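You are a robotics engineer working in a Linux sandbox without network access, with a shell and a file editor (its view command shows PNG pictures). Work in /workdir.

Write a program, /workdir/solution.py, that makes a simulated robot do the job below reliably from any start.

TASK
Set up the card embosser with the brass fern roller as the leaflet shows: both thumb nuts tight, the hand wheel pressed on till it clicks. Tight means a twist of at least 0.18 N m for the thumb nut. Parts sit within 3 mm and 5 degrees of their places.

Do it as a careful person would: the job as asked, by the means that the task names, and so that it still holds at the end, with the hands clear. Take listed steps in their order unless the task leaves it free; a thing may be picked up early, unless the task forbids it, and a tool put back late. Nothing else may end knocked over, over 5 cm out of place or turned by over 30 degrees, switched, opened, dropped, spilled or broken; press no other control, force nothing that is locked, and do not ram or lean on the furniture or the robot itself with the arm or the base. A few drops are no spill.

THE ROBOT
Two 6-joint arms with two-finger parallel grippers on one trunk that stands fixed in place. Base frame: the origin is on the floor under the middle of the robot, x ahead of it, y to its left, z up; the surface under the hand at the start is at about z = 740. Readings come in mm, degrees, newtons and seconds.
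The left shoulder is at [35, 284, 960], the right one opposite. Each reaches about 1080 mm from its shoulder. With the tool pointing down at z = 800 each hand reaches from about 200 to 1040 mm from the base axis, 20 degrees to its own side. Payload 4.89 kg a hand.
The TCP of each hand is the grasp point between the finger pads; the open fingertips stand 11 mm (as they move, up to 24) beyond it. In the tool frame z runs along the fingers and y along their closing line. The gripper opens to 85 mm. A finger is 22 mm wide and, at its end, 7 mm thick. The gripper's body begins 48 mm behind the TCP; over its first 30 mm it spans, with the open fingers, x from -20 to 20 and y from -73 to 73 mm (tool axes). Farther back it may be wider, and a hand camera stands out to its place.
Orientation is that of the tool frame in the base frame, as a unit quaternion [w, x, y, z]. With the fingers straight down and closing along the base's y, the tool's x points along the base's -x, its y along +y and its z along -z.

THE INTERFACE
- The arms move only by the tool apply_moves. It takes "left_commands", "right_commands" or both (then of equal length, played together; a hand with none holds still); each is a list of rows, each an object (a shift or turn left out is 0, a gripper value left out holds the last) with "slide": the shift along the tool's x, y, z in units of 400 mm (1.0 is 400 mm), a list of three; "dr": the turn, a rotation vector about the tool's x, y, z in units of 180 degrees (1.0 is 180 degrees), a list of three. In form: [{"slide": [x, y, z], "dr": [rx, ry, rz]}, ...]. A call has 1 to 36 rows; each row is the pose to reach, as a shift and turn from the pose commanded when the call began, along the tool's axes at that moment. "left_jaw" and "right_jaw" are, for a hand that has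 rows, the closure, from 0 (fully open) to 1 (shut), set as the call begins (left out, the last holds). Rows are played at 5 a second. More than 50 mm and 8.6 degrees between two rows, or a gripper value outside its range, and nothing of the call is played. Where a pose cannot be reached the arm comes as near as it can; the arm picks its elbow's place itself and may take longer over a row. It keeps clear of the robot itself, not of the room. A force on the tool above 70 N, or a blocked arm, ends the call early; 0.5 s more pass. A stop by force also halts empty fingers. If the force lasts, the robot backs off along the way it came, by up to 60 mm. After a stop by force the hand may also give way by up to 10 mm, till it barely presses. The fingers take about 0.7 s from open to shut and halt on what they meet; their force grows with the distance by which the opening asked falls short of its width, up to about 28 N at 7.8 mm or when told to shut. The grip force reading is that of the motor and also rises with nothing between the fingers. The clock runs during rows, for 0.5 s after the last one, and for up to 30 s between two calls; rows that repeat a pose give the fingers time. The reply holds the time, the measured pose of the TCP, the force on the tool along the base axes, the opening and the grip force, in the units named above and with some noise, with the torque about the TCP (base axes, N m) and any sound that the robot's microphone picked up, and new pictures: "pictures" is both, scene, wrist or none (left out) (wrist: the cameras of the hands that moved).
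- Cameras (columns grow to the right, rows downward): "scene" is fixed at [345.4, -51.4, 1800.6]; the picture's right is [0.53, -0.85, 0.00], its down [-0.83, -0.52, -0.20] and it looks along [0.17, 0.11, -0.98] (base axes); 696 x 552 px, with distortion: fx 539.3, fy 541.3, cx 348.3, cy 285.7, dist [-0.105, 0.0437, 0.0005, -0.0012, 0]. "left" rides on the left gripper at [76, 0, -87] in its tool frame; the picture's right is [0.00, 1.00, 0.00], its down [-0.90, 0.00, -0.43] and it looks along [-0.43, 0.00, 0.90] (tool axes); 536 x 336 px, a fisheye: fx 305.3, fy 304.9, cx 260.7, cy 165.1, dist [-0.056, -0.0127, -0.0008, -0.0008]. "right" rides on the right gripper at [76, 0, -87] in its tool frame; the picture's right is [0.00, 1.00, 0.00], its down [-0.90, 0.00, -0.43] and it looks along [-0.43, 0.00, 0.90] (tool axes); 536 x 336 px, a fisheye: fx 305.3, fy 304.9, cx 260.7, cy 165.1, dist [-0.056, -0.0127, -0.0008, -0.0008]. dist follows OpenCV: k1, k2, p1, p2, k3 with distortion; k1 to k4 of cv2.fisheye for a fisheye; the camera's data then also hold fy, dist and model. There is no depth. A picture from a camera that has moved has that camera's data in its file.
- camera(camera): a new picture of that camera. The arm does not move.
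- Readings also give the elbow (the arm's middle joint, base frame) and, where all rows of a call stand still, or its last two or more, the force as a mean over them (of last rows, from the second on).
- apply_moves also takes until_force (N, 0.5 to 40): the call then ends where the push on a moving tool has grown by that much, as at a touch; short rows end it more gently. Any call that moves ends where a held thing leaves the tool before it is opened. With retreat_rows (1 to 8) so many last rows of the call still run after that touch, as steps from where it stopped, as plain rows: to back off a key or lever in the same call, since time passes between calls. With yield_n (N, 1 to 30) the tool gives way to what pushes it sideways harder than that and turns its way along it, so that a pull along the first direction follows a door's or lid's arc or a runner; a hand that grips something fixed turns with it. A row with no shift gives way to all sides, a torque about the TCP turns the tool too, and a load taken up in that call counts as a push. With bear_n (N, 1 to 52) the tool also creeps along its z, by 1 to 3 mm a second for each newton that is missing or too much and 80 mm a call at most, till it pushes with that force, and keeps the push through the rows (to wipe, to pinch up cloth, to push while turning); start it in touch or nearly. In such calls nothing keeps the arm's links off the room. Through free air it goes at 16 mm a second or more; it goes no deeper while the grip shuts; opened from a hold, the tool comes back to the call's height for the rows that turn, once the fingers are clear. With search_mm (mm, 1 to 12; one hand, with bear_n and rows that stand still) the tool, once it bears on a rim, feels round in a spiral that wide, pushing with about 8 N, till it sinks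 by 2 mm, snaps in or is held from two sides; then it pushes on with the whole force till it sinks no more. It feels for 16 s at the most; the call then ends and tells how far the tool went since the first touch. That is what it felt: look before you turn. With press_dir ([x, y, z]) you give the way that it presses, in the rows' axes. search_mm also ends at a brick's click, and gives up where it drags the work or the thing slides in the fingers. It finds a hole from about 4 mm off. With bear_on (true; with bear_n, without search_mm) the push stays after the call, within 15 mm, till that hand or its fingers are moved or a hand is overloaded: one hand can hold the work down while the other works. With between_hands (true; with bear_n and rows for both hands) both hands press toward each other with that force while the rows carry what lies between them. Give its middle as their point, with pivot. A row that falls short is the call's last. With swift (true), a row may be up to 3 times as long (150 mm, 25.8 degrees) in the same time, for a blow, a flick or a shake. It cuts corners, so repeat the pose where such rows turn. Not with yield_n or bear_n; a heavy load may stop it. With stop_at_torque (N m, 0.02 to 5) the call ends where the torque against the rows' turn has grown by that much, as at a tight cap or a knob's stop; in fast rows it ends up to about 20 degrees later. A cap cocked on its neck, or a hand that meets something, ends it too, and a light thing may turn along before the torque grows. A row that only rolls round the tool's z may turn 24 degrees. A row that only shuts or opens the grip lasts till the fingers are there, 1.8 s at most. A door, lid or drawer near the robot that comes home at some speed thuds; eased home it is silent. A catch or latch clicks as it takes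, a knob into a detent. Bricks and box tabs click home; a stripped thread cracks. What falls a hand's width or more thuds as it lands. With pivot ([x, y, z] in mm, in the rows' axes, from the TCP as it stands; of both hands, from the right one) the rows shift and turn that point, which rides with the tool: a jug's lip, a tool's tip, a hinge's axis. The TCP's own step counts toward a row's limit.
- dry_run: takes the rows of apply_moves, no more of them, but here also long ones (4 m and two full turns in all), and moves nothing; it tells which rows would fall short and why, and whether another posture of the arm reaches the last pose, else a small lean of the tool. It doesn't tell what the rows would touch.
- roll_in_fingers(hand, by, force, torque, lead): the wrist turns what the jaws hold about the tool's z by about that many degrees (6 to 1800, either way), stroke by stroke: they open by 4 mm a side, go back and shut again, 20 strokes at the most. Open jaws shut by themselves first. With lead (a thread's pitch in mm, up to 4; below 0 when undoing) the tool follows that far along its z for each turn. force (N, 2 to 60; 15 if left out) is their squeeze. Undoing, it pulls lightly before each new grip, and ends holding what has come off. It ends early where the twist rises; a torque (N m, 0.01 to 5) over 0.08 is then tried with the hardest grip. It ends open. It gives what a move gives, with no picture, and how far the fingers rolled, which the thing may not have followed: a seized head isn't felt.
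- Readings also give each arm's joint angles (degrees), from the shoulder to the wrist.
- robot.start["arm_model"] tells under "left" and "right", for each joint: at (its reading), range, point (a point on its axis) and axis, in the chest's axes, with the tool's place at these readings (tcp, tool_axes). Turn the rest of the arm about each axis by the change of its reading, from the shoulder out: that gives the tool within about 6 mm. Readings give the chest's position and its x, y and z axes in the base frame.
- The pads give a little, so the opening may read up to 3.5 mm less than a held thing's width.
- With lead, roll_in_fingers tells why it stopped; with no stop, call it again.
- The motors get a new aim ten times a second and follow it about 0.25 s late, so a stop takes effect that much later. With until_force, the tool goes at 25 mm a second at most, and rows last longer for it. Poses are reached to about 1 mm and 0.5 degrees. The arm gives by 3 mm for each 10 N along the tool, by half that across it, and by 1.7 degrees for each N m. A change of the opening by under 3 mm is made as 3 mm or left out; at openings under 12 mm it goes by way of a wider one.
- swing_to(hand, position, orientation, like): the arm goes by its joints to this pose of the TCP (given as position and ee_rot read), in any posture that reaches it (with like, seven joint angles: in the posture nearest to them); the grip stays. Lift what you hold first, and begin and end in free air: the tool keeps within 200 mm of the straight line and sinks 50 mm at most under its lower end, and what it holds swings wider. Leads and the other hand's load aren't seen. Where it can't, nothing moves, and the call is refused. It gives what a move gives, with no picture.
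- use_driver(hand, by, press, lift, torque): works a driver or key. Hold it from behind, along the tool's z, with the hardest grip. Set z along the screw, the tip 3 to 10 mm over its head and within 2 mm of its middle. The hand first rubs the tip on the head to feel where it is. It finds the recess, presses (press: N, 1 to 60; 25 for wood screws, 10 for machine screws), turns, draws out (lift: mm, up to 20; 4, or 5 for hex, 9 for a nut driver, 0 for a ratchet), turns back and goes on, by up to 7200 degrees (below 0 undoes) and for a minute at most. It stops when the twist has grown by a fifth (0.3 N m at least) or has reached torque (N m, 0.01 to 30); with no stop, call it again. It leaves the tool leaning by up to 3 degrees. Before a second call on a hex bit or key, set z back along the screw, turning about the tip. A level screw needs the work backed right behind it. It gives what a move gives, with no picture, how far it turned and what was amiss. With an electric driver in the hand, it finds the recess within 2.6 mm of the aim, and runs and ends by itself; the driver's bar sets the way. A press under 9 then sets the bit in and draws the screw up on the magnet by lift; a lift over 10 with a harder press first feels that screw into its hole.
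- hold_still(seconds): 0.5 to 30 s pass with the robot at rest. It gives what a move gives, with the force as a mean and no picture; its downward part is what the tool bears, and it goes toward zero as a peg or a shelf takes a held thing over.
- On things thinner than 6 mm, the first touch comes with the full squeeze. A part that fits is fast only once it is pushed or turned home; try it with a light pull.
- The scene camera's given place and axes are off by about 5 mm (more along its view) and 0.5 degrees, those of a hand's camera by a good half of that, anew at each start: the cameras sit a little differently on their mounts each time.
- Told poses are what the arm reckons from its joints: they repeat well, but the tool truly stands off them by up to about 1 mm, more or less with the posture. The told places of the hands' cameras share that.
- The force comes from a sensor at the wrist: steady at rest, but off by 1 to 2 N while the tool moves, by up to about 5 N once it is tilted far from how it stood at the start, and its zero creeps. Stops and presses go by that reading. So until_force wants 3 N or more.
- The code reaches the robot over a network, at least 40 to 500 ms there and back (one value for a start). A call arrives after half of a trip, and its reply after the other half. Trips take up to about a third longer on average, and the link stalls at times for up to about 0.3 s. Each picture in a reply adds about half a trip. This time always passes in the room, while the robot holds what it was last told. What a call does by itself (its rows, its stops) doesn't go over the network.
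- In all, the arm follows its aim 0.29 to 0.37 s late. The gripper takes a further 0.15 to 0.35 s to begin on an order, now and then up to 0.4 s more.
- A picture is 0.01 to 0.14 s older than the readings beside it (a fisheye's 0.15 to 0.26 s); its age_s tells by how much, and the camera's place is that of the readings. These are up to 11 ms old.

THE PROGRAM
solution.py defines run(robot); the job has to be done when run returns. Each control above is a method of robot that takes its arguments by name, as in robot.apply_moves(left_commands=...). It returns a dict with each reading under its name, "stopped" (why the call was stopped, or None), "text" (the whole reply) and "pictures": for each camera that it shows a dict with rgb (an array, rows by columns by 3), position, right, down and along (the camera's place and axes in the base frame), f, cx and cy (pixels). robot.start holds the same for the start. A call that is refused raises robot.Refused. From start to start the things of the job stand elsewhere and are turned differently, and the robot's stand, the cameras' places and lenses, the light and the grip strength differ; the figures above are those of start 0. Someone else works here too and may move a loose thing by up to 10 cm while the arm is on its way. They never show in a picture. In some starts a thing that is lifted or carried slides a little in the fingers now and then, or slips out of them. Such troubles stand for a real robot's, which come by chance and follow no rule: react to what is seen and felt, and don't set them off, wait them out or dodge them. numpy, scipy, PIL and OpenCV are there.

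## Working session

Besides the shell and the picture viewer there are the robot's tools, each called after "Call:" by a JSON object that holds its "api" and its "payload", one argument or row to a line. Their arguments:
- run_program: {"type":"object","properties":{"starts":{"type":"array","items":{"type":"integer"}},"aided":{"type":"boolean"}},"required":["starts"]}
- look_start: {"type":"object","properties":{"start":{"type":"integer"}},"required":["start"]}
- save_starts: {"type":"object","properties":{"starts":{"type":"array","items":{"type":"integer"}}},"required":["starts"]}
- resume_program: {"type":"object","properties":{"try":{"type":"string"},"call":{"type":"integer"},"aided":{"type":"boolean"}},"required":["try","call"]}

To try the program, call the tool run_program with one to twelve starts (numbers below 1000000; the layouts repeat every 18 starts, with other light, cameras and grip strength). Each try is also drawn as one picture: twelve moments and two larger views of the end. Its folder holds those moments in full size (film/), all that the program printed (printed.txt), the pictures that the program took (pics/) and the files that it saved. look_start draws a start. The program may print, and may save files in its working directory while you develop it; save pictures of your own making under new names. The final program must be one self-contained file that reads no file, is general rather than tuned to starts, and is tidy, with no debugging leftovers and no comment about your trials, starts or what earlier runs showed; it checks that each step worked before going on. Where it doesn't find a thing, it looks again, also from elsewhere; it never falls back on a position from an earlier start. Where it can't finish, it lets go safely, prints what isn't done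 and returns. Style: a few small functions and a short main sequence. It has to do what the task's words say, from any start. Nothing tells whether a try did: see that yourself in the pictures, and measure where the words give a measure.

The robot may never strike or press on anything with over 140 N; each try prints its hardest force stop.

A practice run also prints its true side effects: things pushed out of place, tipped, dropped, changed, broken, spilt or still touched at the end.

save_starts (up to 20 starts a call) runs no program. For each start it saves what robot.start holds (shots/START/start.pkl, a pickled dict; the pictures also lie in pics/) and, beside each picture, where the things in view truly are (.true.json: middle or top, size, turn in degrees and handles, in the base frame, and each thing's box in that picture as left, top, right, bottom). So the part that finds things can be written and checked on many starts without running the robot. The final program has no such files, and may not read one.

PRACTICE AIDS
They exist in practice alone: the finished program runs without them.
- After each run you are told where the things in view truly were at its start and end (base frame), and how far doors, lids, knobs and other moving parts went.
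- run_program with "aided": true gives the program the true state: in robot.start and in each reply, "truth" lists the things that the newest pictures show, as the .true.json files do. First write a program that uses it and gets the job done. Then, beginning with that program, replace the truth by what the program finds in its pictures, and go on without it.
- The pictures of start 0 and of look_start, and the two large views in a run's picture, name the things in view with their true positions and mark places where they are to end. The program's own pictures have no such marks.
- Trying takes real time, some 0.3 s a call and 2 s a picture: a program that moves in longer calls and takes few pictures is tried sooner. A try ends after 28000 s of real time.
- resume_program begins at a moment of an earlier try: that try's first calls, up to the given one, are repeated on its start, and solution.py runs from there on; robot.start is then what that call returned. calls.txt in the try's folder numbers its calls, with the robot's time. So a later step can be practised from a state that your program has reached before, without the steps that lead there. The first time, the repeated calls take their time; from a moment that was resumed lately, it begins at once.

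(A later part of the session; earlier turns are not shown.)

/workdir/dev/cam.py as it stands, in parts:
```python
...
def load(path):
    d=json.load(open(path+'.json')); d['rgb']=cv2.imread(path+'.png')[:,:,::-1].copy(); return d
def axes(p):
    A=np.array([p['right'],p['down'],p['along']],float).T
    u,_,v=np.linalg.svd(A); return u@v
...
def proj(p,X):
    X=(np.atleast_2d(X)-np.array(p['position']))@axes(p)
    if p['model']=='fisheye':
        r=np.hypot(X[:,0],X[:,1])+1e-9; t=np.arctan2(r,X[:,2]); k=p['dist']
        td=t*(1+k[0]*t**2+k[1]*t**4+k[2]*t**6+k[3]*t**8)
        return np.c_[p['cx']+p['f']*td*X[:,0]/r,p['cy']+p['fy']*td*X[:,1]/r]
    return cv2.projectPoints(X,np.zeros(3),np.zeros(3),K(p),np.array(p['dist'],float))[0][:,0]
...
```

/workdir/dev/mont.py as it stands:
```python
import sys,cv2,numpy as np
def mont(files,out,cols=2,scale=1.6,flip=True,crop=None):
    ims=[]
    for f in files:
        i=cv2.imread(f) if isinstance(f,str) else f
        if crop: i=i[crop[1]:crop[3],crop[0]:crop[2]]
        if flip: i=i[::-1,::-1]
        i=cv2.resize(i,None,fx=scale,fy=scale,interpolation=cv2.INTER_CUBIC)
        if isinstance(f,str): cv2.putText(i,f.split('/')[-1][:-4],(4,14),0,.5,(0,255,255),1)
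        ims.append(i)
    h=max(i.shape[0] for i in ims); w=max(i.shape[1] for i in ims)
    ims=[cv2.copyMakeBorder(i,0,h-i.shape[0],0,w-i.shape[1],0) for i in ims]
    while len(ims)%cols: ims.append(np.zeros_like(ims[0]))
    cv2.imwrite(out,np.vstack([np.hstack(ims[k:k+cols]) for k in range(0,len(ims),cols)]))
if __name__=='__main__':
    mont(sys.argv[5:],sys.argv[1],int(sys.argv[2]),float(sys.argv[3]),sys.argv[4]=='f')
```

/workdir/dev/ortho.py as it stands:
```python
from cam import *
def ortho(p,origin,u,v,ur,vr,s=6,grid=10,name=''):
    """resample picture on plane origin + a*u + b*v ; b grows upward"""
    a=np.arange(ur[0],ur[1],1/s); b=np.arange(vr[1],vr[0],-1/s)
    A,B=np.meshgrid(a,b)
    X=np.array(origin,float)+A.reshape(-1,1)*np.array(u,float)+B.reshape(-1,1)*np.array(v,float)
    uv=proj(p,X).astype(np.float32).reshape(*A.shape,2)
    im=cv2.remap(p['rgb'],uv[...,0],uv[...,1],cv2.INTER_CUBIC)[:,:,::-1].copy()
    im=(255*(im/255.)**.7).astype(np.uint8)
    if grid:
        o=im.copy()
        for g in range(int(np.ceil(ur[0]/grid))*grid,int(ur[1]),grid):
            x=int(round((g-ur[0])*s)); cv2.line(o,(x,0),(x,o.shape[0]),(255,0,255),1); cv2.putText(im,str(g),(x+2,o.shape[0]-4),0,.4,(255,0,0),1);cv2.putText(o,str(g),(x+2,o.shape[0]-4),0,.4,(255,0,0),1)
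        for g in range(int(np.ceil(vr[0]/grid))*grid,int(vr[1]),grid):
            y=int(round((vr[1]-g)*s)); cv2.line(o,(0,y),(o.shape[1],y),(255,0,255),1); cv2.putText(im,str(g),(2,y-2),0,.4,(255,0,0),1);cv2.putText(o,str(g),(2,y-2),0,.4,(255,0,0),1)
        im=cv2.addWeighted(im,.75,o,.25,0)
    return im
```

```bash
cd /workdir/dev; cat > eng.py <<'E'
import numpy as np, cv2
from scipy.spatial import ConvexHull
from scipy.spatial.transform import Rotation
from scipy.optimize import least_squares

def pose(shift=(0,0,0), turn=(0,0,0)):
    T=np.eye(4); T[:3,:3]=Rotation.from_rotvec(turn,degrees=True).as_matrix(); T[:3,3]=shift; return T
def carry(T,P): return np.asarray(P,float)@T[:3,:3].T+T[:3,3]
inv=np.linalg.inv

class Solid:
    def __init__(s,pts,paint):
        s.pts=np.array(pts,float); s.paint=paint
        h=ConvexHull(s.pts); eq=h.equations
        s.planes=np.unique(eq.round(6),axis=0)
        E=[(*np.delete(h.simplices[i],k),i,j) for i,nb in enumerate(h.neighbors) for k,j in enumerate(nb) if j>i and eq[i,:3]@eq[j,:3]<.9999]
        E=np.array(E); s.ends=E[:,:2]; s.sides=eq[E[:,2:]]
    def span(s,eye,P,grow=0):
        """entry and exit along eye->P (1 at P)"""
        n,d=s.planes[:,:3],s.planes[:,3]-grow
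        a=n@eye+d; b=(P-eye)@n.T
        t=-a/np.where(abs(b)<1e-9,1e-9,b)
        return np.where(b<0,t,-np.inf).max(1),np.where(b>=0,t,np.inf).min(1)
def box(x,y,z): return [(a,b,c) for a in x for b in y for c in z]
def drum(axis,r,span,at=(0,0),n=40):
    a=np.arange(n)*2*np.pi/n; rs=np.broadcast_to(r,len(span))
    return np.vstack([np.insert(np.c_[at[0]+q*np.cos(a),at[1]+q*np.sin(a)],axis,h,axis=1) for q,h in zip(rs,span)])

class View:
    def __init__(s,pic):
        s.rgb=pic['rgb']; s.pic=pic
        s.img=cv2.GaussianBlur(pic['rgb'].astype(np.float32),(0,0),.6)
        s.told=np.eye(4); s.told[:3,:3]=Rotation.from_matrix(np.array([pic['right'],pic['down'],pic['along']]).T).as_matrix(); s.told[:3,3]=pic['position']
    def project(s,X):
        p=s.pic; r=np.hypot(X[:,0],X[:,1])+1e-9; t=np.arctan2(r,X[:,2])
        td=t*np.polyval([*p['dist'][::-1],1],t*t)/r
        return np.c_[p['cx']+p['f']*td*X[:,0],p['cy']+p['fy']*td*X[:,1]]
    def sample(s,uv):
        uv=uv.astype(np.float32); return cv2.remap(s.img,uv[...,0],uv[...,1],cv2.INTER_LINEAR,borderMode=cv2.BORDER_REPLICATE)

def likeness(rgb,paint):
    c=np.log(rgb+6); a=c[...,0]-c[...,1]; b=c[...,2]-c[...,1]; l=c.mean(-1)
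    f={'green':lambda:(-a-.1)/.25,'red':lambda:(a-.5)/.35,'yellow':lambda:np.minimum((-b-.6)/.35,(.75-a)/.15),
       'steel':lambda:np.minimum((b-a+.45)/.25,(a+.3)/.15),'black':lambda:np.minimum((b-a+.45)/.25,(4.9-l)/.4),
       'hole':lambda:(4.6-l)/1.}[paint]()
    return np.clip(f,0,1)

def outline(solids,eye,gap=2.):
    out=[]
    for k,S in enumerate(solids):
        if S.paint is None: continue
        front=S.sides[...,:3]@eye+S.sides[...,3]>0
        e=S.ends[front[:,0]!=front[:,1]]
        L=np.linalg.norm(S.pts[e[:,0]]-S.pts[e[:,1]],axis=1); n=np.maximum(1,(L/gap).astype(int))
        t=np.concatenate([(np.arange(m)+.5)/m for m in n]); e=np.repeat(e,n,0)
        P=S.pts[e[:,0]]*(1-t[:,None])+S.pts[e[:,1]]*t[:,None]
        ok=np.ones(len(P),bool)
        for O in solids:
            if O is S: continue
            lo,hi=O.span(eye,P,.4)
            ok&=~((lo<hi)&((lo<1)|(O.paint==S.paint)))
        out.append(np.c_[np.full(len(t),k),e,t][ok])
    return np.vstack(out)
def points(verts,ids):
    k,a,b=ids[:,:3].astype(int).T; t=ids[:,3:]
    off=np.cumsum([0]+[len(v) for v in verts]); V=np.vstack(verts)
    A,B=V[off[k]+a],V[off[k]+b]
    return A*(1-t)+B*t,B-A
def match(view,solids,T,reach):
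    """T: part in camera"""
    ids=outline(solids,inv(T)[:3,3])
    P,D=points([S.pts for S in solids],ids)
    uv=view.project(carry(T,P)); tg=view.project(carry(T,P+.01*D))-uv
    n=np.c_[tg[:,1],-tg[:,0]]; n/=np.linalg.norm(n,axis=1)[:,None]+1e-12
    mid=np.array([S.pts.mean(0) for S in solids])[ids[:,0].astype(int)]
    n*=np.sign(((uv-view.project(carry(T,P+.01*(mid-P))))*n).sum(1))[:,None]
    s=np.arange(-reach-2,reach+2.1,.5)
    prof=view.sample(uv[:,None]+s[None,:,None]*n[:,None])
    like=np.zeros(prof.shape[:2])
    for k,S in enumerate(solids):
        m=ids[:,0]==k
        if m.any(): like[m]=likeness(prof[m],S.paint)
    g=np.linalg.norm(prof[:,5:-3]-prof[:,3:-5],axis=2)
    gate=np.clip(like[:,:-8]-like[:,8:],0,1)
    k=np.clip((g*gate).argmax(1),2,g.shape[1]-3); i=np.arange(len(k))
    for _ in range(2): k=np.clip(k+np.sign(g[i,k+1]-g[i,k-1]).astype(int)*(np.maximum(g[i,k+1],g[i,k-1])>g[i,k]),1,g.shape[1]-2)
    a,b,c=g[i,k-1],g[i,k],g[i,k+1]
    d=s[k+4]+.25*np.clip((a-c)/np.minimum(a-2*b+c,-1e-6),-1,1)
    h,w=view.rgb.shape[:2]
    ok=(gate[i,k]>.3)&(b>=np.maximum(a,c))&(b>5)&(uv>3).all(1)&(uv<[w-4,h-4]).all(1)
    return ids[ok],(uv+d[:,None]*n)[ok],n[ok],uv
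def draw(view,uv,found,s=3,pad=15):
    im=cv2.resize(view.rgb[:,:,::-1],None,fx=s,fy=s,interpolation=cv2.INTER_CUBIC)
    for p in uv: cv2.circle(im,tuple(((p+.5)*s-.5).round().astype(int).tolist()),1,(255,0,255),-1)
    for p in found: cv2.circle(im,tuple(((p+.5)*s-.5).round().astype(int).tolist()),0,(255,255,0),-1)
    lo=np.maximum(uv.min(0)-pad,0).astype(int)*s; hi=(uv.max(0)+pad).astype(int)*s
    return im[lo[1]:hi[1],lo[0]:hi[0]]
E
cat > fitframe.py <<'E'
from eng import *
from cam import load
import glob,sys
from mont import mont
np.set_printoptions(precision=2,suppress=True,linewidth=200)
names='bx by bz slot px y0 y1 top cham floor flz flx sx sy sz'.split()
D0=np.array([48,72,16,9.5,27.5,47.5,60.5,117,3,37,55,36,19,54,130.])
def frame_verts(D):
    bx,by,bz,slot,px,y0,y1,top,ch,floor,flz,flx,sx,sy,sz=D
    V=[(box((-bx,bx),(-by,by),(0,bz)),'green')]
    for v in(-1,1):
        V.append((box((-slot,slot),(v*y0,v*y1),(bz,floor)),'green'))
        for u in(-1,1):
            V.append(([(u*x,v*y,z) for y in(y0,y1) for x,z in((slot,bz),(slot,top-ch),(slot+ch,top),(px,top),(px,bz))],'green'))
            V.append(([(u*x,v*y,z) for y in(y0,y1) for x,z in((px,bz),(px,flz),(flx,bz))],'green'))
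        V.append((drum(2,3,(top,sz),(v*sx,v*sy),12),None))
    return V
P='/workdir/runs/004_start0/pics/'
F={'left':[2,3,5,6,7,9,10,12,13,14,16,17,19],'right':[34,35,37,38,40,41,42,44,45,47]}
views=[(j,View(load(P+f'{k:03d}_{h}'))) for j,h in enumerate(F) for k in F[h]]
def un(x):
    return [pose(x[0:3],(0,0,x[3])),pose(x[4:7],(0,0,x[7]))],[pose(x[8:11],x[11:14]),pose(x[14:17],x[17:20])],x[20:]
x=np.r_[686,76,740,0,686,76,740,0,np.zeros(12),D0]
for it,reach in enumerate((8,5,3,2,2)):
    Fs,Cs,D=un(x); sol=[Solid(*v) for v in frame_verts(D)]
    M=[match(v,sol,inv(v.told@Cs[j])@Fs[j],reach) for j,v in views]
    def res(x,split=False):
        Fs,Cs,D=un(x); V=[np.array(v[0],float) for v in frame_verts(D)]
        r=[((v.project(carry(inv(v.told@Cs[j])@Fs[j],points(V,m[0])[0]))-m[1])*m[2]).sum(1) for (j,v),m in zip(views,M)]
        if split: return r
        return np.concatenate(r+[(D-D0)*(.05 if it else 5)])
    x=least_squares(res,x,loss='cauchy',f_scale=.4 if it>1 else 1.5).x
    print(x[:8],x[8:20],dict(zip(names,x[20:].round(2).tolist())))
r=res(x,True); print([(len(a),round(float(np.median(abs(a))),2)) for a in r])
Fs,Cs,D=un(x)
for (j,v),m in zip(views,M):
    Pm=points([np.array(q[0],float) for q in frame_verts(D)],m[0])[0]
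    f=lambda y:((v.project(carry(inv(v.told@Cs[j])@Fs[j]@pose(y[:3],(0,0,y[3])),Pm))-m[1])*m[2]).sum(1)
    o=least_squares(f,np.zeros(4),loss='cauchy',f_scale=.4); print(j,o.x,round(float(np.median(abs(f(o.x)))),2))
mont([draw(views[k][1],M[k][3],M[k][1]) for k in (0,5,8,4)],'../pics/m.png',4,1,False)
E
python3 fitframe.py
```

```text
[684.28  75.62 750.18   0.15 685.01  75.29 752.93   0.23] [-0.15 -2.8   2.46  0.08  0.02 -0.15 -0.64  0.25  8.18 -0.52  0.22 -0.32] {'bx': 47.94, 'by': 72.48, 'bz': 2.82, 'slot': 10.59, 'px': 27.93, 'y0': 47.49, 'y1': 59.93, 'top': 102.63, 'cham': 2.49, 'floor': 24.7, 'flz': 40.9, 'flx': 36.02, 'sx': 19.0, 'sy': 54.0, 'sz': 130.0}
[684.26  75.58 751.94   0.15 684.97  75.2  753.26   0.16] [-0.19 -2.86 -1.55  0.03  0.03 -0.16 -0.38  0.41  5.98 -0.41  0.15 -0.28] {'bx': 48.85, 'by': 73.76, 'bz': 0.19, 'slot': 10.7, 'px': 28.35, 'y0': 48.07, 'y1': 60.85, 'top': 102.07, 'cham': 2.31, 'floor': 22.3, 'flz': 38.29, 'flx': 36.85, 'sx': 19.0, 'sy': 54.0, 'sz': 130.0}
[684.25  75.64 752.4    0.15 684.97  75.21 753.25   0.18] [-0.23 -2.72 -1.25  0.06  0.04 -0.17 -0.43 -0.23  6.86 -0.49  0.17 -0.29] {'bx': 48.9, 'by': 73.72, 'bz': -0.22, 'slot': 10.69, 'px': 28.26, 'y0': 47.76, 'y1': 60.79, 'top': 101.72, 'cham': 2.55, 'floor': 22.48, 'flz': 38.18, 'flx': 37.14, 'sx': 19.0, 'sy': 54.0, 'sz': 130.0}
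[684.25  75.63 751.93   0.11 684.97  75.2  752.76   0.21] [-0.14 -2.73 -2.23  0.06  0.01 -0.15 -0.53 -0.35  5.95 -0.51  0.19 -0.33] {'bx': 49.11, 'by': 74.02, 'bz': 0.2, 'slot': 10.73, 'px': 28.39, 'y0': 47.96, 'y1': 61.05, 'top': 102.32, 'cham': 2.39, 'floor': 22.78, 'flz': 38.49, 'flx': 37.23, 'sx': 19.0, 'sy': 54.0, 'sz': 130.0}
[684.25  75.63 752.06   0.13 684.97  75.21 752.86   0.2 ] [-0.26 -2.7  -2.6   0.06  0.04 -0.16 -0.52 -0.3   5.63 -0.5   0.19 -0.32] {'bx': 49.2, 'by': 74.14, 'bz': -0.22, 'slot': 10.74, 'px': 28.43, 'y0': 48.02, 'y1': 61.13, 'top': 102.28, 'cham': 2.49, 'floor': 22.61, 'flz': 38.27, 'flx': 37.3, 'sx': 19.0, 'sy': 54.0, 'sz': 130.0}
[(263, 0.19), (256, 0.37), (214, 0.18), (212, 0.15), (298, 0.29), (213, 0.42), (347, 0.32), (323, 0.25), (306, 0.28), (402, 0.31), (311, 0.7), (304, 0.32), (261, 0.38), (242, 0.11), (143, 1.26), (293, 0.25), (151, 0.37), (241, 0.24), (249, 0.23), (251, 0.26), (327, 0.19), (286, 0.26), (320, 0.23)]
0 [-0.05  0.1   0.08  0.01] 0.16
0 [-0.02  0.1  -0.45  0.12] 0.37
0 [ 0.08  0.19 -0.01 -0.1 ] 0.11
0 [ 0.   -0.   -0.07  0.31] 0.17
0 [-0.25  0.2   0.36 -0.04] 0.24
0 [-0.11  0.18  1.34  0.06] 0.29
0 [ 0.18  0.32  0.25 -0.23] 0.25
0 [-0.15  0.02 -0.35  0.02] 0.18
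0 [ 0.17 -0.47 -0.41 -0.05] 0.15
0 [ 0.38 -0.54  0.02 -0.07] 0.18
0 [ 0.72 -0.47 -0.4   0.12] 0.23
0 [-0.16 -0.32  1.13 -0.02] 0.25
0 [-0.12  0.41  0.26  0.19] 0.3
1 [ 0.08 -0.03  0.03 -0.02] 0.11
1 [-0.77 -0.92 -2.71  0.03] 0.12
1 [-0.15 -0.   -0.07  0.09] 0.18
1 [ 0.28  0.29 -0.37 -0.03] 0.23
1 [0.05 0.09 0.65 0.08] 0.18
1 [ 0.06 -0.02  0.54 -0.05] 0.19
1 [-0.06 -0.47  0.1  -0.09] 0.19
1 [ 0.1   0.13 -0.15  0.09] 0.19
1 [ 0.27 -0.24 -0.56 -0.26] 0.24
1 [ 0.24 -0.55 -0.38 -0.19] 0.22
```

View /workdir/pics/m.png

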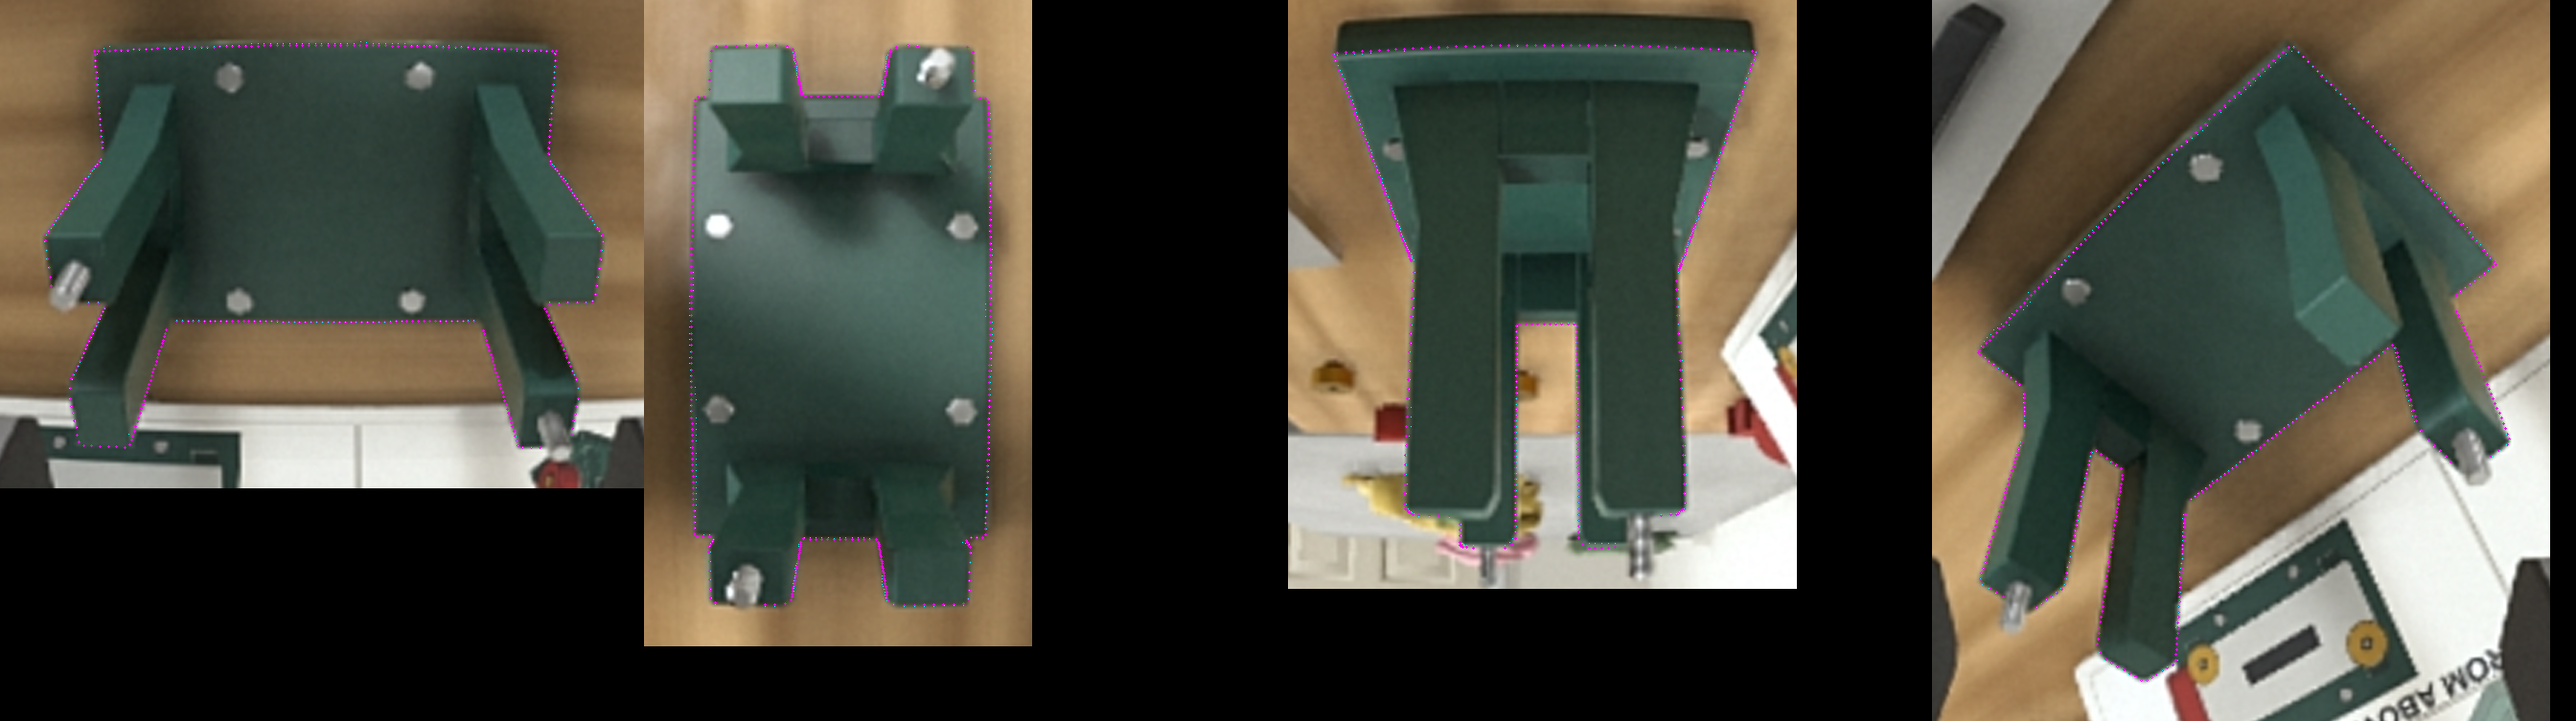

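```bash
cd /workdir/dev; python3 - <<'E'
import re
s=open('eng.py').read()
s=s.replace("'green':lambda:(-a-.1)/.25,","'green':lambda:np.maximum((-a-.1)/.25,np.minimum((.2-a)/.12,(4.7-l)/.4)),")
open('eng.py','w').write(s)
s=open('fitframe.py').read()
s=s.replace("views=[(j,View(load(P+f'{k:03d}_{h}'))) for j,h in enumerate(F) for k in F[h]]","""views=[(j,View(load(P+f'{k:03d}_{h}'))) for j,h in enumerate(F) for k in F[h]]
P3='/workdir/runs/003_start0/pics/'
views+=[(0,View(load(P3+f'{k:03d}_left'))) for k in (0,13,14,16,17,19)]+[(1,View(load(P3+'000_right')))]+[(1,View(load(P+f'{k:03d}_right'))) for k in (51,53,54)]""")
s=s.replace("D0=np.array([48,72,16,9.5,27.5,47.5,60.5,117,3,37,55,36,19,54,130.])","D0=np.array([48,72,12,10.3,27.8,47.5,60.5,114,3,35,52,36,19,54,127.,40,30,4.2,2.5])").replace("sx sy sz'.split()","sx sy sz ox oy orad oh'.split()").replace("sx,sy,sz=D","sx,sy,sz,ox,oy,orad,oh=D")
s=s.replace("        V.append((drum(2,3,(top,sz),(v*sx,v*sy),12),None))","            V.append((drum(2,orad,(bz,bz+oh),(u*ox,v*oy),12),'bolt'))\n        V.append((drum(2,3,(top,sz),(v*sx,v*sy),12),'bolt'))")
s=s.replace("x=np.r_[686,76,740,0,686,76,740,0,","x=np.r_[684.3,75.6,741,0,685,75.2,741,0,")
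s=s.replace("(8,5,3,2,2)","(6,4,3,2,2)").replace("for k in (0,5,8,4)],'../pics/m.png',4","for k in (0,8,4)],'../pics/m.png',3")
open('fitframe.py','w').write(s)
s=open('eng.py').read()
s=s.replace("'hole':","'bolt':lambda:np.minimum((a+.25)/.2,(b-a+.4)/.2),'hole':")
open('eng.py','w').write(s)
E
python3 fitframe.py | tail -36
```

```text
[684.22  75.73 741.21   0.02 684.9   75.27 741.77   0.01] [ 0.28 -3.13 -4.89 -0.01 -0.07 -0.09  0.26 -0.11  3.77 -0.43  0.01 -0.17] {'bx': 49.64, 'by': 74.56, 'bz': 10.28, 'slot': 10.76, 'px': 28.67, 'y0': 48.37, 'y1': 61.77, 'top': 113.48, 'cham': 2.4, 'floor': 33.19, 'flz': 48.72, 'flx': 37.83, 'sx': 20.0, 'sy': 55.04, 'sz': 126.66, 'ox': 40.16, 'oy': 30.28, 'orad': 4.27, 'oh': 2.82}
[684.22  75.73 741.21   0.02 684.9   75.28 741.74   0.01] [ 0.28 -3.14 -4.9  -0.01 -0.07 -0.09  0.26 -0.16  3.8  -0.44  0.01 -0.17] {'bx': 49.64, 'by': 74.56, 'bz': 10.27, 'slot': 10.76, 'px': 28.67, 'y0': 48.38, 'y1': 61.77, 'top': 113.48, 'cham': 2.39, 'floor': 33.18, 'flz': 48.76, 'flx': 37.81, 'sx': 20.01, 'sy': 55.03, 'sz': 126.66, 'ox': 40.17, 'oy': 30.29, 'orad': 4.27, 'oh': 2.81}
[(414, 0.18), (352, 0.34), (308, 0.19), (298, 0.16), (431, 0.25), (335, 0.34), (432, 0.32), (403, 0.26), (379, 0.3), (488, 0.25), (422, 0.69), (396, 0.31), (383, 0.37), (374, 0.17), (246, 1.29), (432, 0.23), (349, 0.41), (363, 0.33), (353, 0.24), (358, 0.36), (449, 0.17), (407, 0.25), (435, 0.26), (354, 0.16), (412, 0.31), (373, 0.19), (421, 0.16), (426, 0.18), (326, 0.36), (462, 0.15), (286, 0.35), (247, 0.18), (291, 0.16)]
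0 [-0.04  0.03 -0.    0.09] 0.18
0 [ 0.01  0.34  0.45 -0.06] 0.26
0 [ 0.12  0.14 -0.05 -0.01] 0.15
0 [ 0.09 -0.13 -0.08 -0.02] 0.14
0 [-0.12 -0.27 -0.05  0.11] 0.17
0 [-0.07  0.12  1.49  0.06] 0.24
0 [ 0.17 -0.36 -0.12 -0.17] 0.26
0 [-0.05  0.4  -0.06 -0.  ] 0.19
0 [ 0.25 -0.59 -0.62 -0.07] 0.16
0 [ 0.23 -0.35 -0.05 -0.05] 0.17
0 [ 0.29 -0.84  0.29  0.06] 0.2
0 [-0.13  0.11  0.59 -0.02] 0.23
0 [-0.17  0.19  0.64  0.13] 0.32
1 [ 0.2  -0.09 -0.21  0.06] 0.15
1 [-1.15 -0.45 -0.79  0.14] 0.27
1 [-0.05  0.13 -0.34  0.06] 0.15
1 [0.2  0.43 0.55 0.01] 0.26
1 [0.21 0.32 0.18 0.23] 0.27
1 [ 0.05 -0.19  0.25 -0.05] 0.2
1 [-0.15  0.24  0.31 -0.09] 0.23
1 [-0.01 -0.06 -0.12 -0.03] 0.15
1 [-0.02 -0.08 -0.27 -0.02] 0.21
1 [ 0.22 -0.05  0.12 -0.06] 0.2
0 [ 0.07  0.11 -0.48  0.04] 0.14
0 [-0.33  0.04  0.02  0.02] 0.18
0 [ 0.03 -0.01  0.16 -0.02] 0.18
0 [ 0.06 -0.04  0.08  0.03] 0.16
0 [-0.02  0.1  -0.17  0.04] 0.15
0 [-0.19  0.19  1.3   0.01] 0.22
1 [ 0.69  0.96 -1.28  0.13] 0.14
1 [ 1.21  0.89 -0.94 -0.22] 0.26
1 [-0.11 -0.02 -0.12 -0.02] 0.19
1 [-0.48 -0.07  0.07  0.01] 0.17
```

```bash
cd /workdir/dev; cat > cal0.py <<'E'
from ortho import *
from eng import pose
C0={'left':pose([0.28,-3.14,-4.9],[-0.01,-0.07,-0.09]),'right':pose([0.26,-0.16,3.8],[-0.44,0.01,-0.17])}
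def loadc(path,C=None):
    p=load(path); T=np.eye(4); T[:3,:3]=axes(p); T[:3,3]=p['position']; T=T@(C0[path.split('_')[-1]] if C is None else C)
    p['position']=T[:3,3]; p['right'],p['down'],p['along']=T[:3,:3].T; return p
def dirv(a): return np.array([np.cos(np.radians(a)),np.sin(np.radians(a)),0])
def stack(rows,out):
    R=[]
    for ims in rows:
        h=max(i.shape[0] for i in ims); R.append(np.hstack([cv2.copyMakeBorder(i,0,h-i.shape[0],0,4,0) for i in ims]))
    w=max(r.shape[1] for r in R); cv2.imwrite(out,np.vstack([cv2.copyMakeBorder(r,0,4,0,w-r.shape[1],0) for r in R]))
E
python3 - <<'E'
from cal0 import *
P='/workdir/runs/004_start0/pics/'; Z=np.array([0,0,1.])
r1=[ortho(loadc(P+'022_left'),[578,313,772],dirv(31-90),dirv(31),(-80,80),(-35,100),5),
 ortho(loadc(P+'050_right'),[568,70,746],dirv(9-90),dirv(9),(-75,75),(-35,35),5)]
r2=[ortho(loadc(P+'060_right'),[580,-271,764],dirv(-11-90),dirv(-11),(-20,20),(-20,20),8,5),
 ortho(loadc(P+'062_right'),np.array([580,-271,740])-15*dirv(-11),dirv(-11-90),Z,(-20,20),(-5,35),8,5),
 ortho(loadc(P+'064_right'),np.array([580,-271,740])-10.5*dirv(79),dirv(79-90),Z,(-20,20),(-5,35),8,5),
 ortho(loadc(P+'059_right'),[562,-161,740],dirv(-30),Z,(-20,20),(-8,32),8,5),
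 ortho(loadc(P+'074_right'),[833,-182,772],dirv(-52)*0+dirv(38),Z,(-35,35),(-35,35),4.5,10)]
stack([r1,r2],'../pics/m.png')
E
```

```text
(no output)
```

View /workdir/pics/m.png

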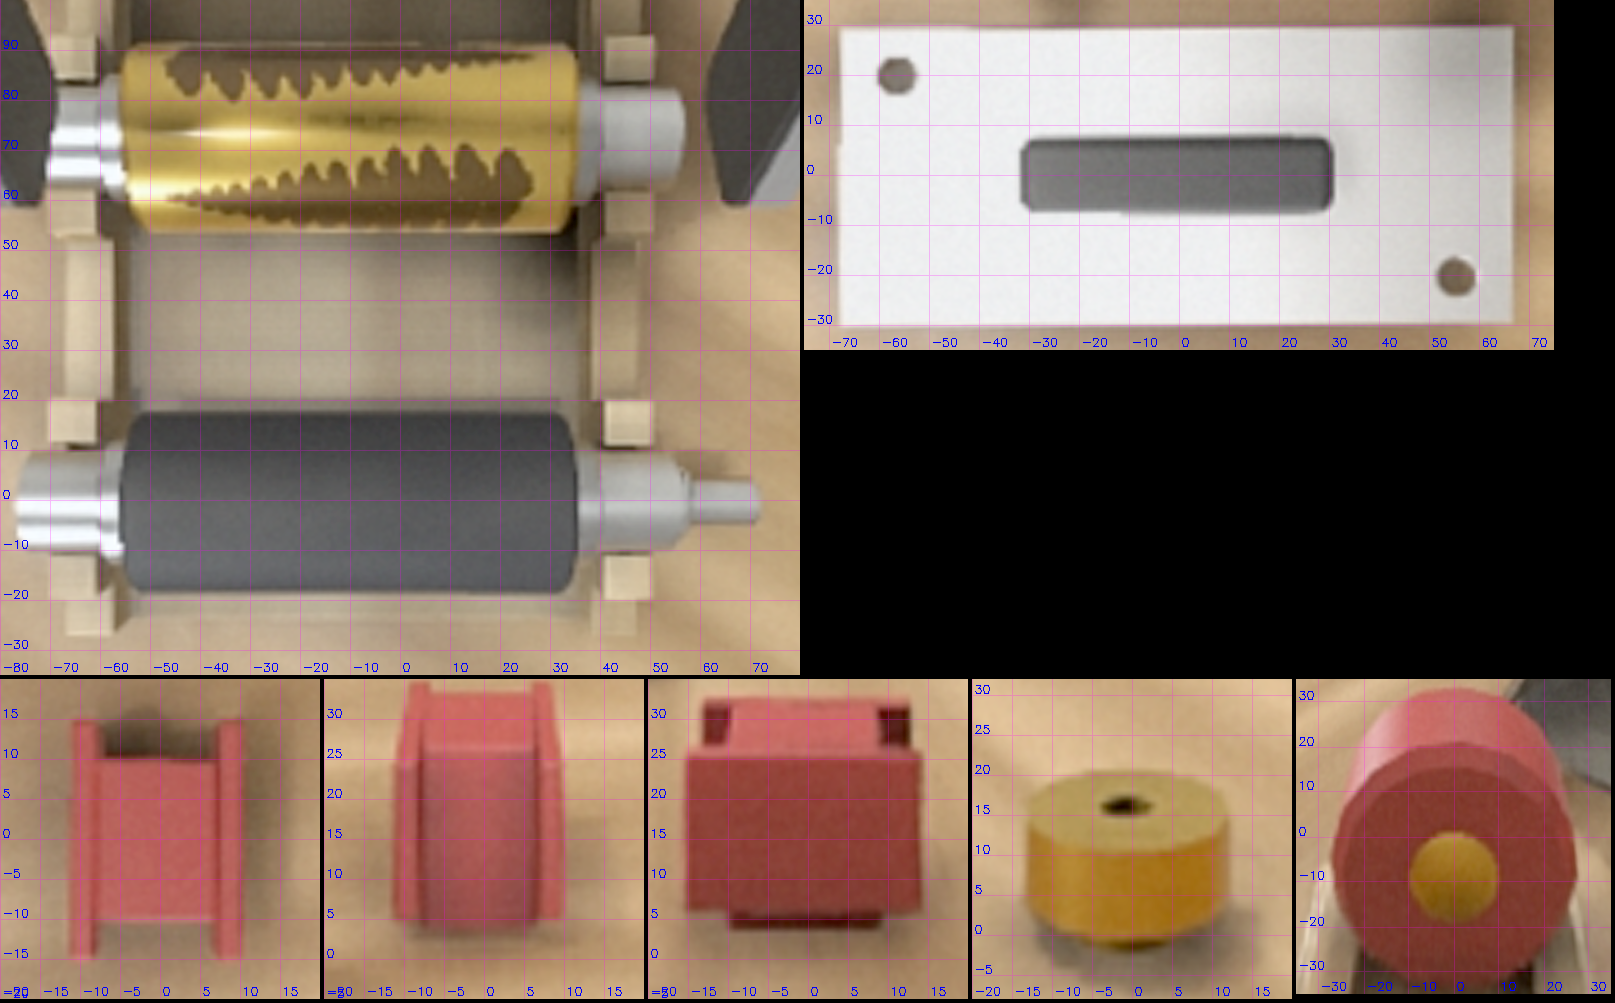

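```bash
cd /workdir/dev; cat > fitparts.py <<'E'
from eng import *
from cal0 import loadc,stack
np.set_printoptions(precision=2,suppress=True,linewidth=200)
P='/workdir/runs/004_start0/pics/'; P3='/workdir/runs/003_start0/pics/'
def fit(name,verts,D0,x0,files,show):
    views=[View(loadc(f)) for f in files]
    keys=list(D0); d0=np.array([D0[k] for k in keys],float)
    x=np.r_[x0,d0]
    T=lambda x:pose(x[:3],(0,0,x[3]))
    for it,reach in enumerate((5,3,2,2)):
        sol=[Solid(*v) for v in verts(*x[4:])]
        M=[match(v,sol,inv(v.told)@T(x),reach) for v in views]
        def res(x,split=False):
            V=[np.array(v[0],float) for v in verts(*x[4:])]
            r=[((v.project(carry(inv(v.told)@T(x),points(V,m[0])[0]))-m[1])*m[2]).sum(1) for v,m in zip(views,M)]
            if split: return r
            return np.concatenate(r+[(x[4:]-d0)*(.3 if it else 5),[.01*(x[3]-x0[3])]])
        x=least_squares(res,x,loss='cauchy',f_scale=.4 if it>1 else 1.5).x
    print(name,x[:4],dict(zip(keys,x[4:].round(2).tolist())),[(len(a),round(float(np.median(abs(a))),2)) for a in res(x,True)])
    return [draw(views[k],M[k][3],M[k][1],4 if name in('block','nut') else 2,8) for k in show]
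def roller(paint,stub):
    def f(r,h,c,cr,cl,jr,jl,sr=0,sl=0):
        V=[(drum(1,(r-c,r,r,r-c),(-h,c-h,h-c,h)),paint),(drum(1,cr,(-cl,cl)),'steel'),(drum(1,jr,(-jl,jl)),'steel')]
        if stub: V.append((drum(1,sr,(-sl,0)),'steel'))
        return V
    return f
rf=[P+f'0{k}_left' for k in (22,23,24,26,27,29,31)]+[P3+'023_left',P3+'024_left']
a=fit('rubber',roller('black',1),dict(r=18,h=44,c=1,cr=12,cl=47,jr=10,jl=63,sr=4,sl=80),[573.5,321,772,31],rf,(0,3))
a+=fit('fern',roller('yellow',0),dict(r=18,h=44,c=1,cr=12,cl=47,jr=10,jl=63),[635,357.5,772,31],rf,(0,3))
def block(cx,fx,y0,y1,z0,z1):
    return [(box((-cx,cx),(-y0,y0),(0,24)),'red')]+[(box((-fx,fx),(s*y0,s*y1),(z0,z1)),'red') for s in(-1,1)]
b=fit('block',block,dict(cx=10,fx=15,y0=7.5,y1=10.5,z0=4,z1=24),[580,-271,740,-11],[P+f'0{k}_right' for k in (60,62,63,64,66)]+[P3+f'0{k}_right' for k in (27,29,30)],(0,2,3))
def nut(r,z0,cr):
    return [(drum(2,r,(z0,15)),'yellow'),(drum(2,cr,(0,z0)),None)]
b+=fit('nut',nut,dict(r=13,z0=4,cr=7),[562,-161,740,0],[P+f'0{k}_right' for k in (56,57,59)]+[P3+f'0{k}_right' for k in (32,33)],(0,1))
def bridge(x,y,t,hx,hy,hz):
    return [(box((-x,x),(-y,y),(0,t)),'steel'),(box((-hx,hx),(-hy,hy),(t,hz)),'hole')]
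c=fit('bridge',bridge,dict(x=29,y=66,t=6,hx=7,hy=28,hz=30),[568,70,740,9],[P+f'0{k}_right' for k in (50,51,53,54)]+[P3+'035_right',P3+'016_left',P+'013_left',P+'010_left'],(1,))
def wheel(r,h,c):
    return [(drum(1,(r-c,r,r),(-h,c-h,h)),'red')]
c+=fit('wheel',wheel,dict(r=26,h=11,c=2.5),[833,-182,772,38],[P+f'0{k}_right' for k in (68,70,71,72,74)]+[P3+f'0{k}_right' for k in (38,39)],(0,1,2,3))
stack([a,b,c],'../pics/m.png')
E
python3 fitparts.py
```

```text
rubber [572.62 321.09 772.83  30.91] {'r': 17.88, 'h': 41.94, 'c': 0.9, 'cr': 12.26, 'cl': 46.87, 'jr': 9.75, 'jl': 63.18, 'sr': 4.56, 'sl': 79.41} [(171, 0.37), (195, 0.27), (165, 0.29), (188, 0.3), (126, 0.42), (179, 0.29), (167, 0.44), (196, 0.39), (146, 0.21)]
fern [634.63 358.21 772.92  30.85] {'r': 17.56, 'h': 42.39, 'c': 0.81, 'cr': 11.42, 'cl': 47.37, 'jr': 9.76, 'jl': 63.02} [(96, 0.26), (115, 0.4), (70, 0.39), (115, 0.42), (40, 0.29), (63, 0.43), (60, 0.53), (92, 0.38), (51, 0.46)]
block [ 579.84 -270.31  740.69  -11.67] {'cx': 9.74, 'fx': 14.76, 'y0': 8.04, 'y1': 10.63, 'z0': 4.09, 'z1': 23.57} [(82, 0.43), (64, 0.17), (59, 0.19), (38, 0.46), (79, 0.25), (72, 0.32), (55, 0.26), (62, 0.34)]
nut [ 561.5  -160.48  740.78   -1.48] {'r': 12.85, 'z0': 4.99, 'cr': 7.0} [(40, 0.22), (50, 0.23), (27, 0.25), (49, 0.19), (50, 0.26)]
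bridge [567.37  70.38 741.81   9.1 ] {'x': 29.13, 'y': 66.02, 't': 7.26, 'hx': 6.61, 'hy': 27.33, 'hz': 27.59} [(199, 0.42), (171, 0.13), (203, 0.27), (189, 0.21), (211, 0.43), (181, 0.63), (106, 0.38), (199, 0.23)]
wheel [ 833.16 -181.99  772.95   37.63] {'r': 25.67, 'h': 10.98, 'c': 2.92} [(55, 0.23), (64, 0.27), (96, 0.19), (79, 0.25), (77, 0.29), (84, 0.31), (69, 0.35)]
```

View /workdir/pics/m.png

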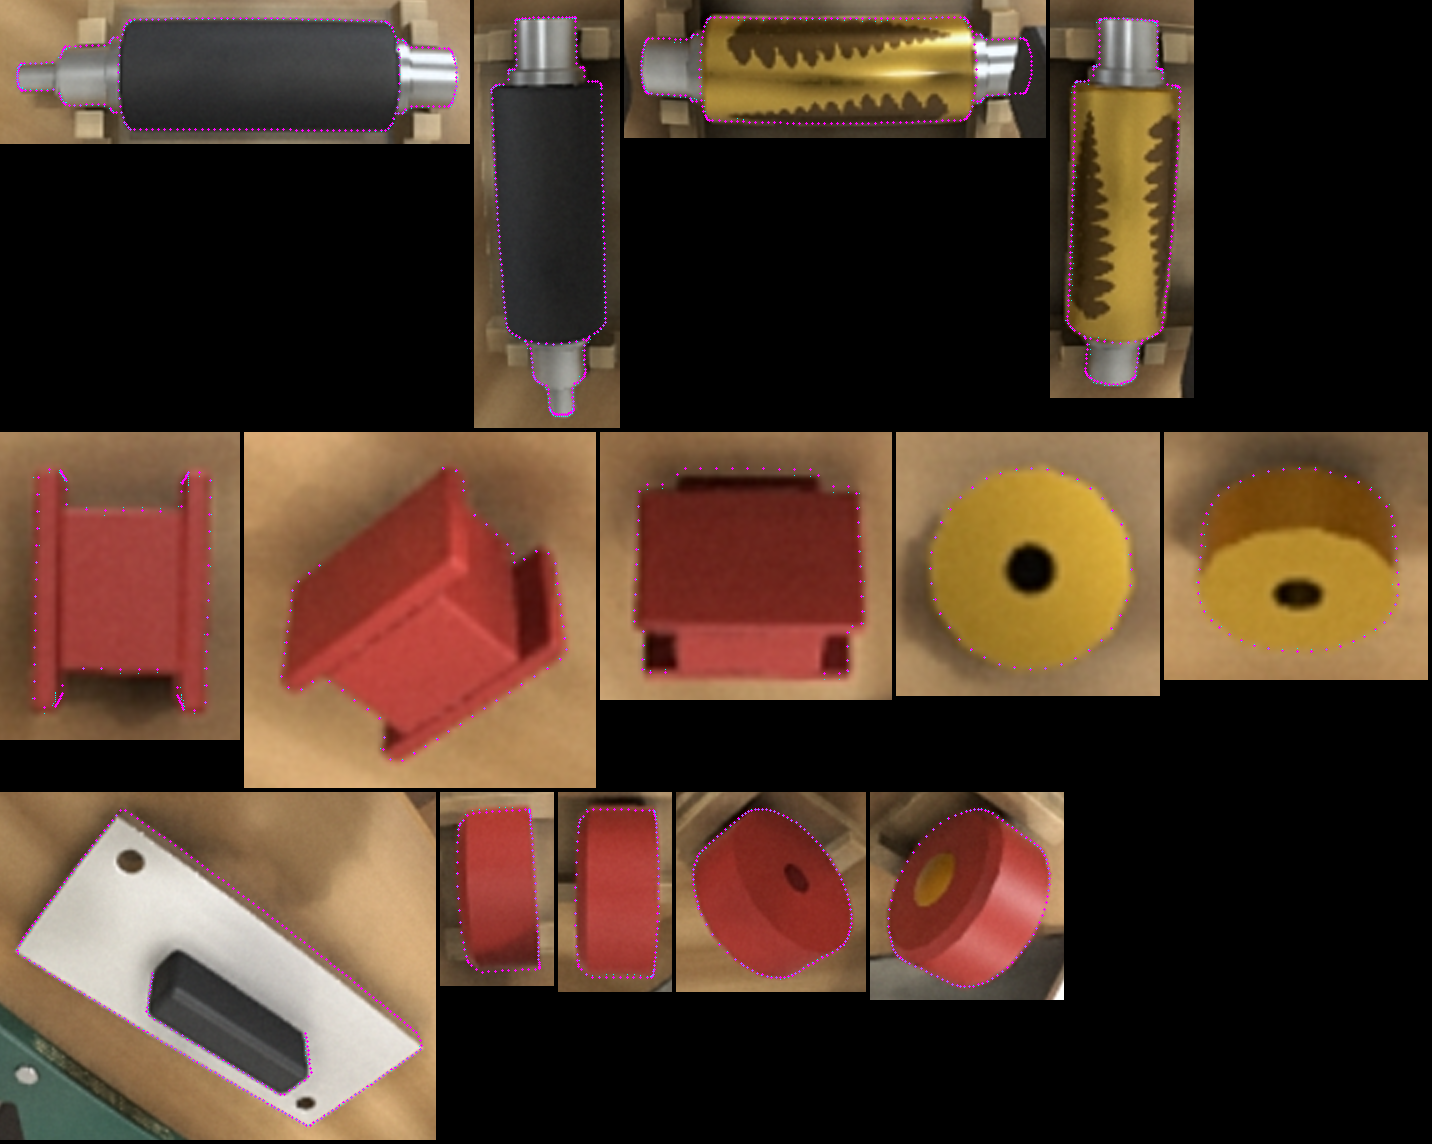

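```bash
cd /workdir/dev; cat > lay.py <<'E'
from eng import *
from cal0 import *
import pickle,json
def frame():
    V=[Solid(box((-49.6,49.6),(-74.6,74.6),(0,11)),'green')]
    for v in(-1,1):
        V.append(Solid(box((-10.75,10.75),(v*48.3,v*61.8),(11,34)),'green'))
        for u in(-1,1):
            V.append(Solid([(u*x,v*y,z) for y in(48.3,61.8) for x,z in((10.75,11),(10.75,111.7),(13.2,114.1),(28.7,114.1),(28.7,11))],'green'))
            V.append(Solid([(u*x,v*y,z) for y in(48.3,61.8) for x,z in((28.7,11),(28.7,49.5),(37.8,11))],'green'))
            V.append(Solid(drum(2,4.27,(11,13.8),(u*40.1,v*30.2),12),'bolt'))
        V.append(Solid(drum(2,3,(114,127.3),(v*20,v*55),12),'bolt'))
    return V
FR=frame()
init={0:(686,76),1:(730,70),2:(780,90),3:(830,150),4:(778,-28),5:(825,-50),6:(828,123),7:(683,-28),8:(780,-25),9:(682,-72),10:(677,128),11:(828,-21),12:(682,22),13:(728,26),14:(732,-15),15:(828,85),16:(822,42),17:(676,76)}
ims=[];out={}
for s in range(18):
    st=pickle.load(open(f'/workdir/shots/{s}/start.pkl','rb'))
    views=[View(st['pictures'][c]) for c in('left','right')]
    x=np.r_[init[s],0.]
    T=lambda x:pose([x[0],x[1],740],(0,0,x[2]))
    for reach in (12,10,8,5,3,3):
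        M=[match(v,FR,inv(v.told)@T(x),reach) for v in views]
        res=lambda x:np.concatenate([((v.project(carry(inv(v.told)@T(x),points([S.pts for S in FR],m[0])[0]))-m[1])*m[2]).sum(1) for v,m in zip(views,M)])
        x=least_squares(res,x,loss='cauchy',f_scale=reach/3).x
    out[s]=x.tolist()
    print(s,x.round(1),np.median(abs(res(x))).round(2),'right-arm dist',np.hypot(x[0]-60,x[1]+420).round(),'left',np.hypot(x[0]-60,x[1]-420).round())
    if s in(0,3,5,7,10,13): ims.append(ortho(st['pictures']['scene'],[x[0],x[1],740],dirv(x[2]-90),dirv(x[2]),(-520,520),(-250,400),.6,100))
json.dump(out,open('frames.json','w'))
stack([ims[:3],ims[3:]],'../pics/m.png')
E
python3 lay.py
```

```text
0 [684.7  77.8   0.9] 0.59 right-arm dist 799.0 left 712.0
1 [ 7.352e+02  7.370e+01 -2.000e-01] 0.4 right-arm dist 836.0 left 759.0
2 [782.4  73.1  -0.8] 0.51 right-arm dist 875.0 left 801.0
3 [833.2 157.2   1.9] 0.78 right-arm dist 965.0 left 817.0
4 [ 7.817e+02 -2.700e+01  3.000e-01] 0.68 right-arm dist 822.0 left 849.0
5 [ 8.329e+02 -7.590e+01 -1.000e-01] 0.65 right-arm dist 846.0 left 918.0
6 [8.394e+02 1.252e+02 2.000e-01] 0.33 right-arm dist 951.0 left 833.0
7 [ 6.829e+02 -2.820e+01 -5.000e-01] 0.43 right-arm dist 736.0 left 767.0
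8 [ 7.826e+02 -2.320e+01  1.000e-01] 0.64 right-arm dist 824.0 left 848.0
9 [685.4 -78.7  -1.4] 0.55 right-arm dist 712.0 left 800.0
10 [6.857e+02 1.215e+02 4.000e-01] 0.76 right-arm dist 827.0 left 693.0
11 [ 8.332e+02 -2.340e+01  5.000e-01] 0.42 right-arm dist 869.0 left 891.0
12 [ 6.824e+02  2.500e+01 -5.000e-01] 0.62 right-arm dist 765.0 left 737.0
13 [7.338e+02 2.100e+01 5.000e-01] 0.67 right-arm dist 805.0 left 783.0
14 [734.3 -27.1  -1.1] 0.56 right-arm dist 780.0 left 809.0
15 [ 8.352e+02  7.320e+01 -3.000e-01] 0.59 right-arm dist 919.0 left 849.0
16 [828.5  26.7  -0. ] 0.6 right-arm dist 889.0 left 863.0
17 [ 6.825e+02  7.400e+01 -1.000e-01] 0.52 right-arm dist 795.0 left 712.0
```

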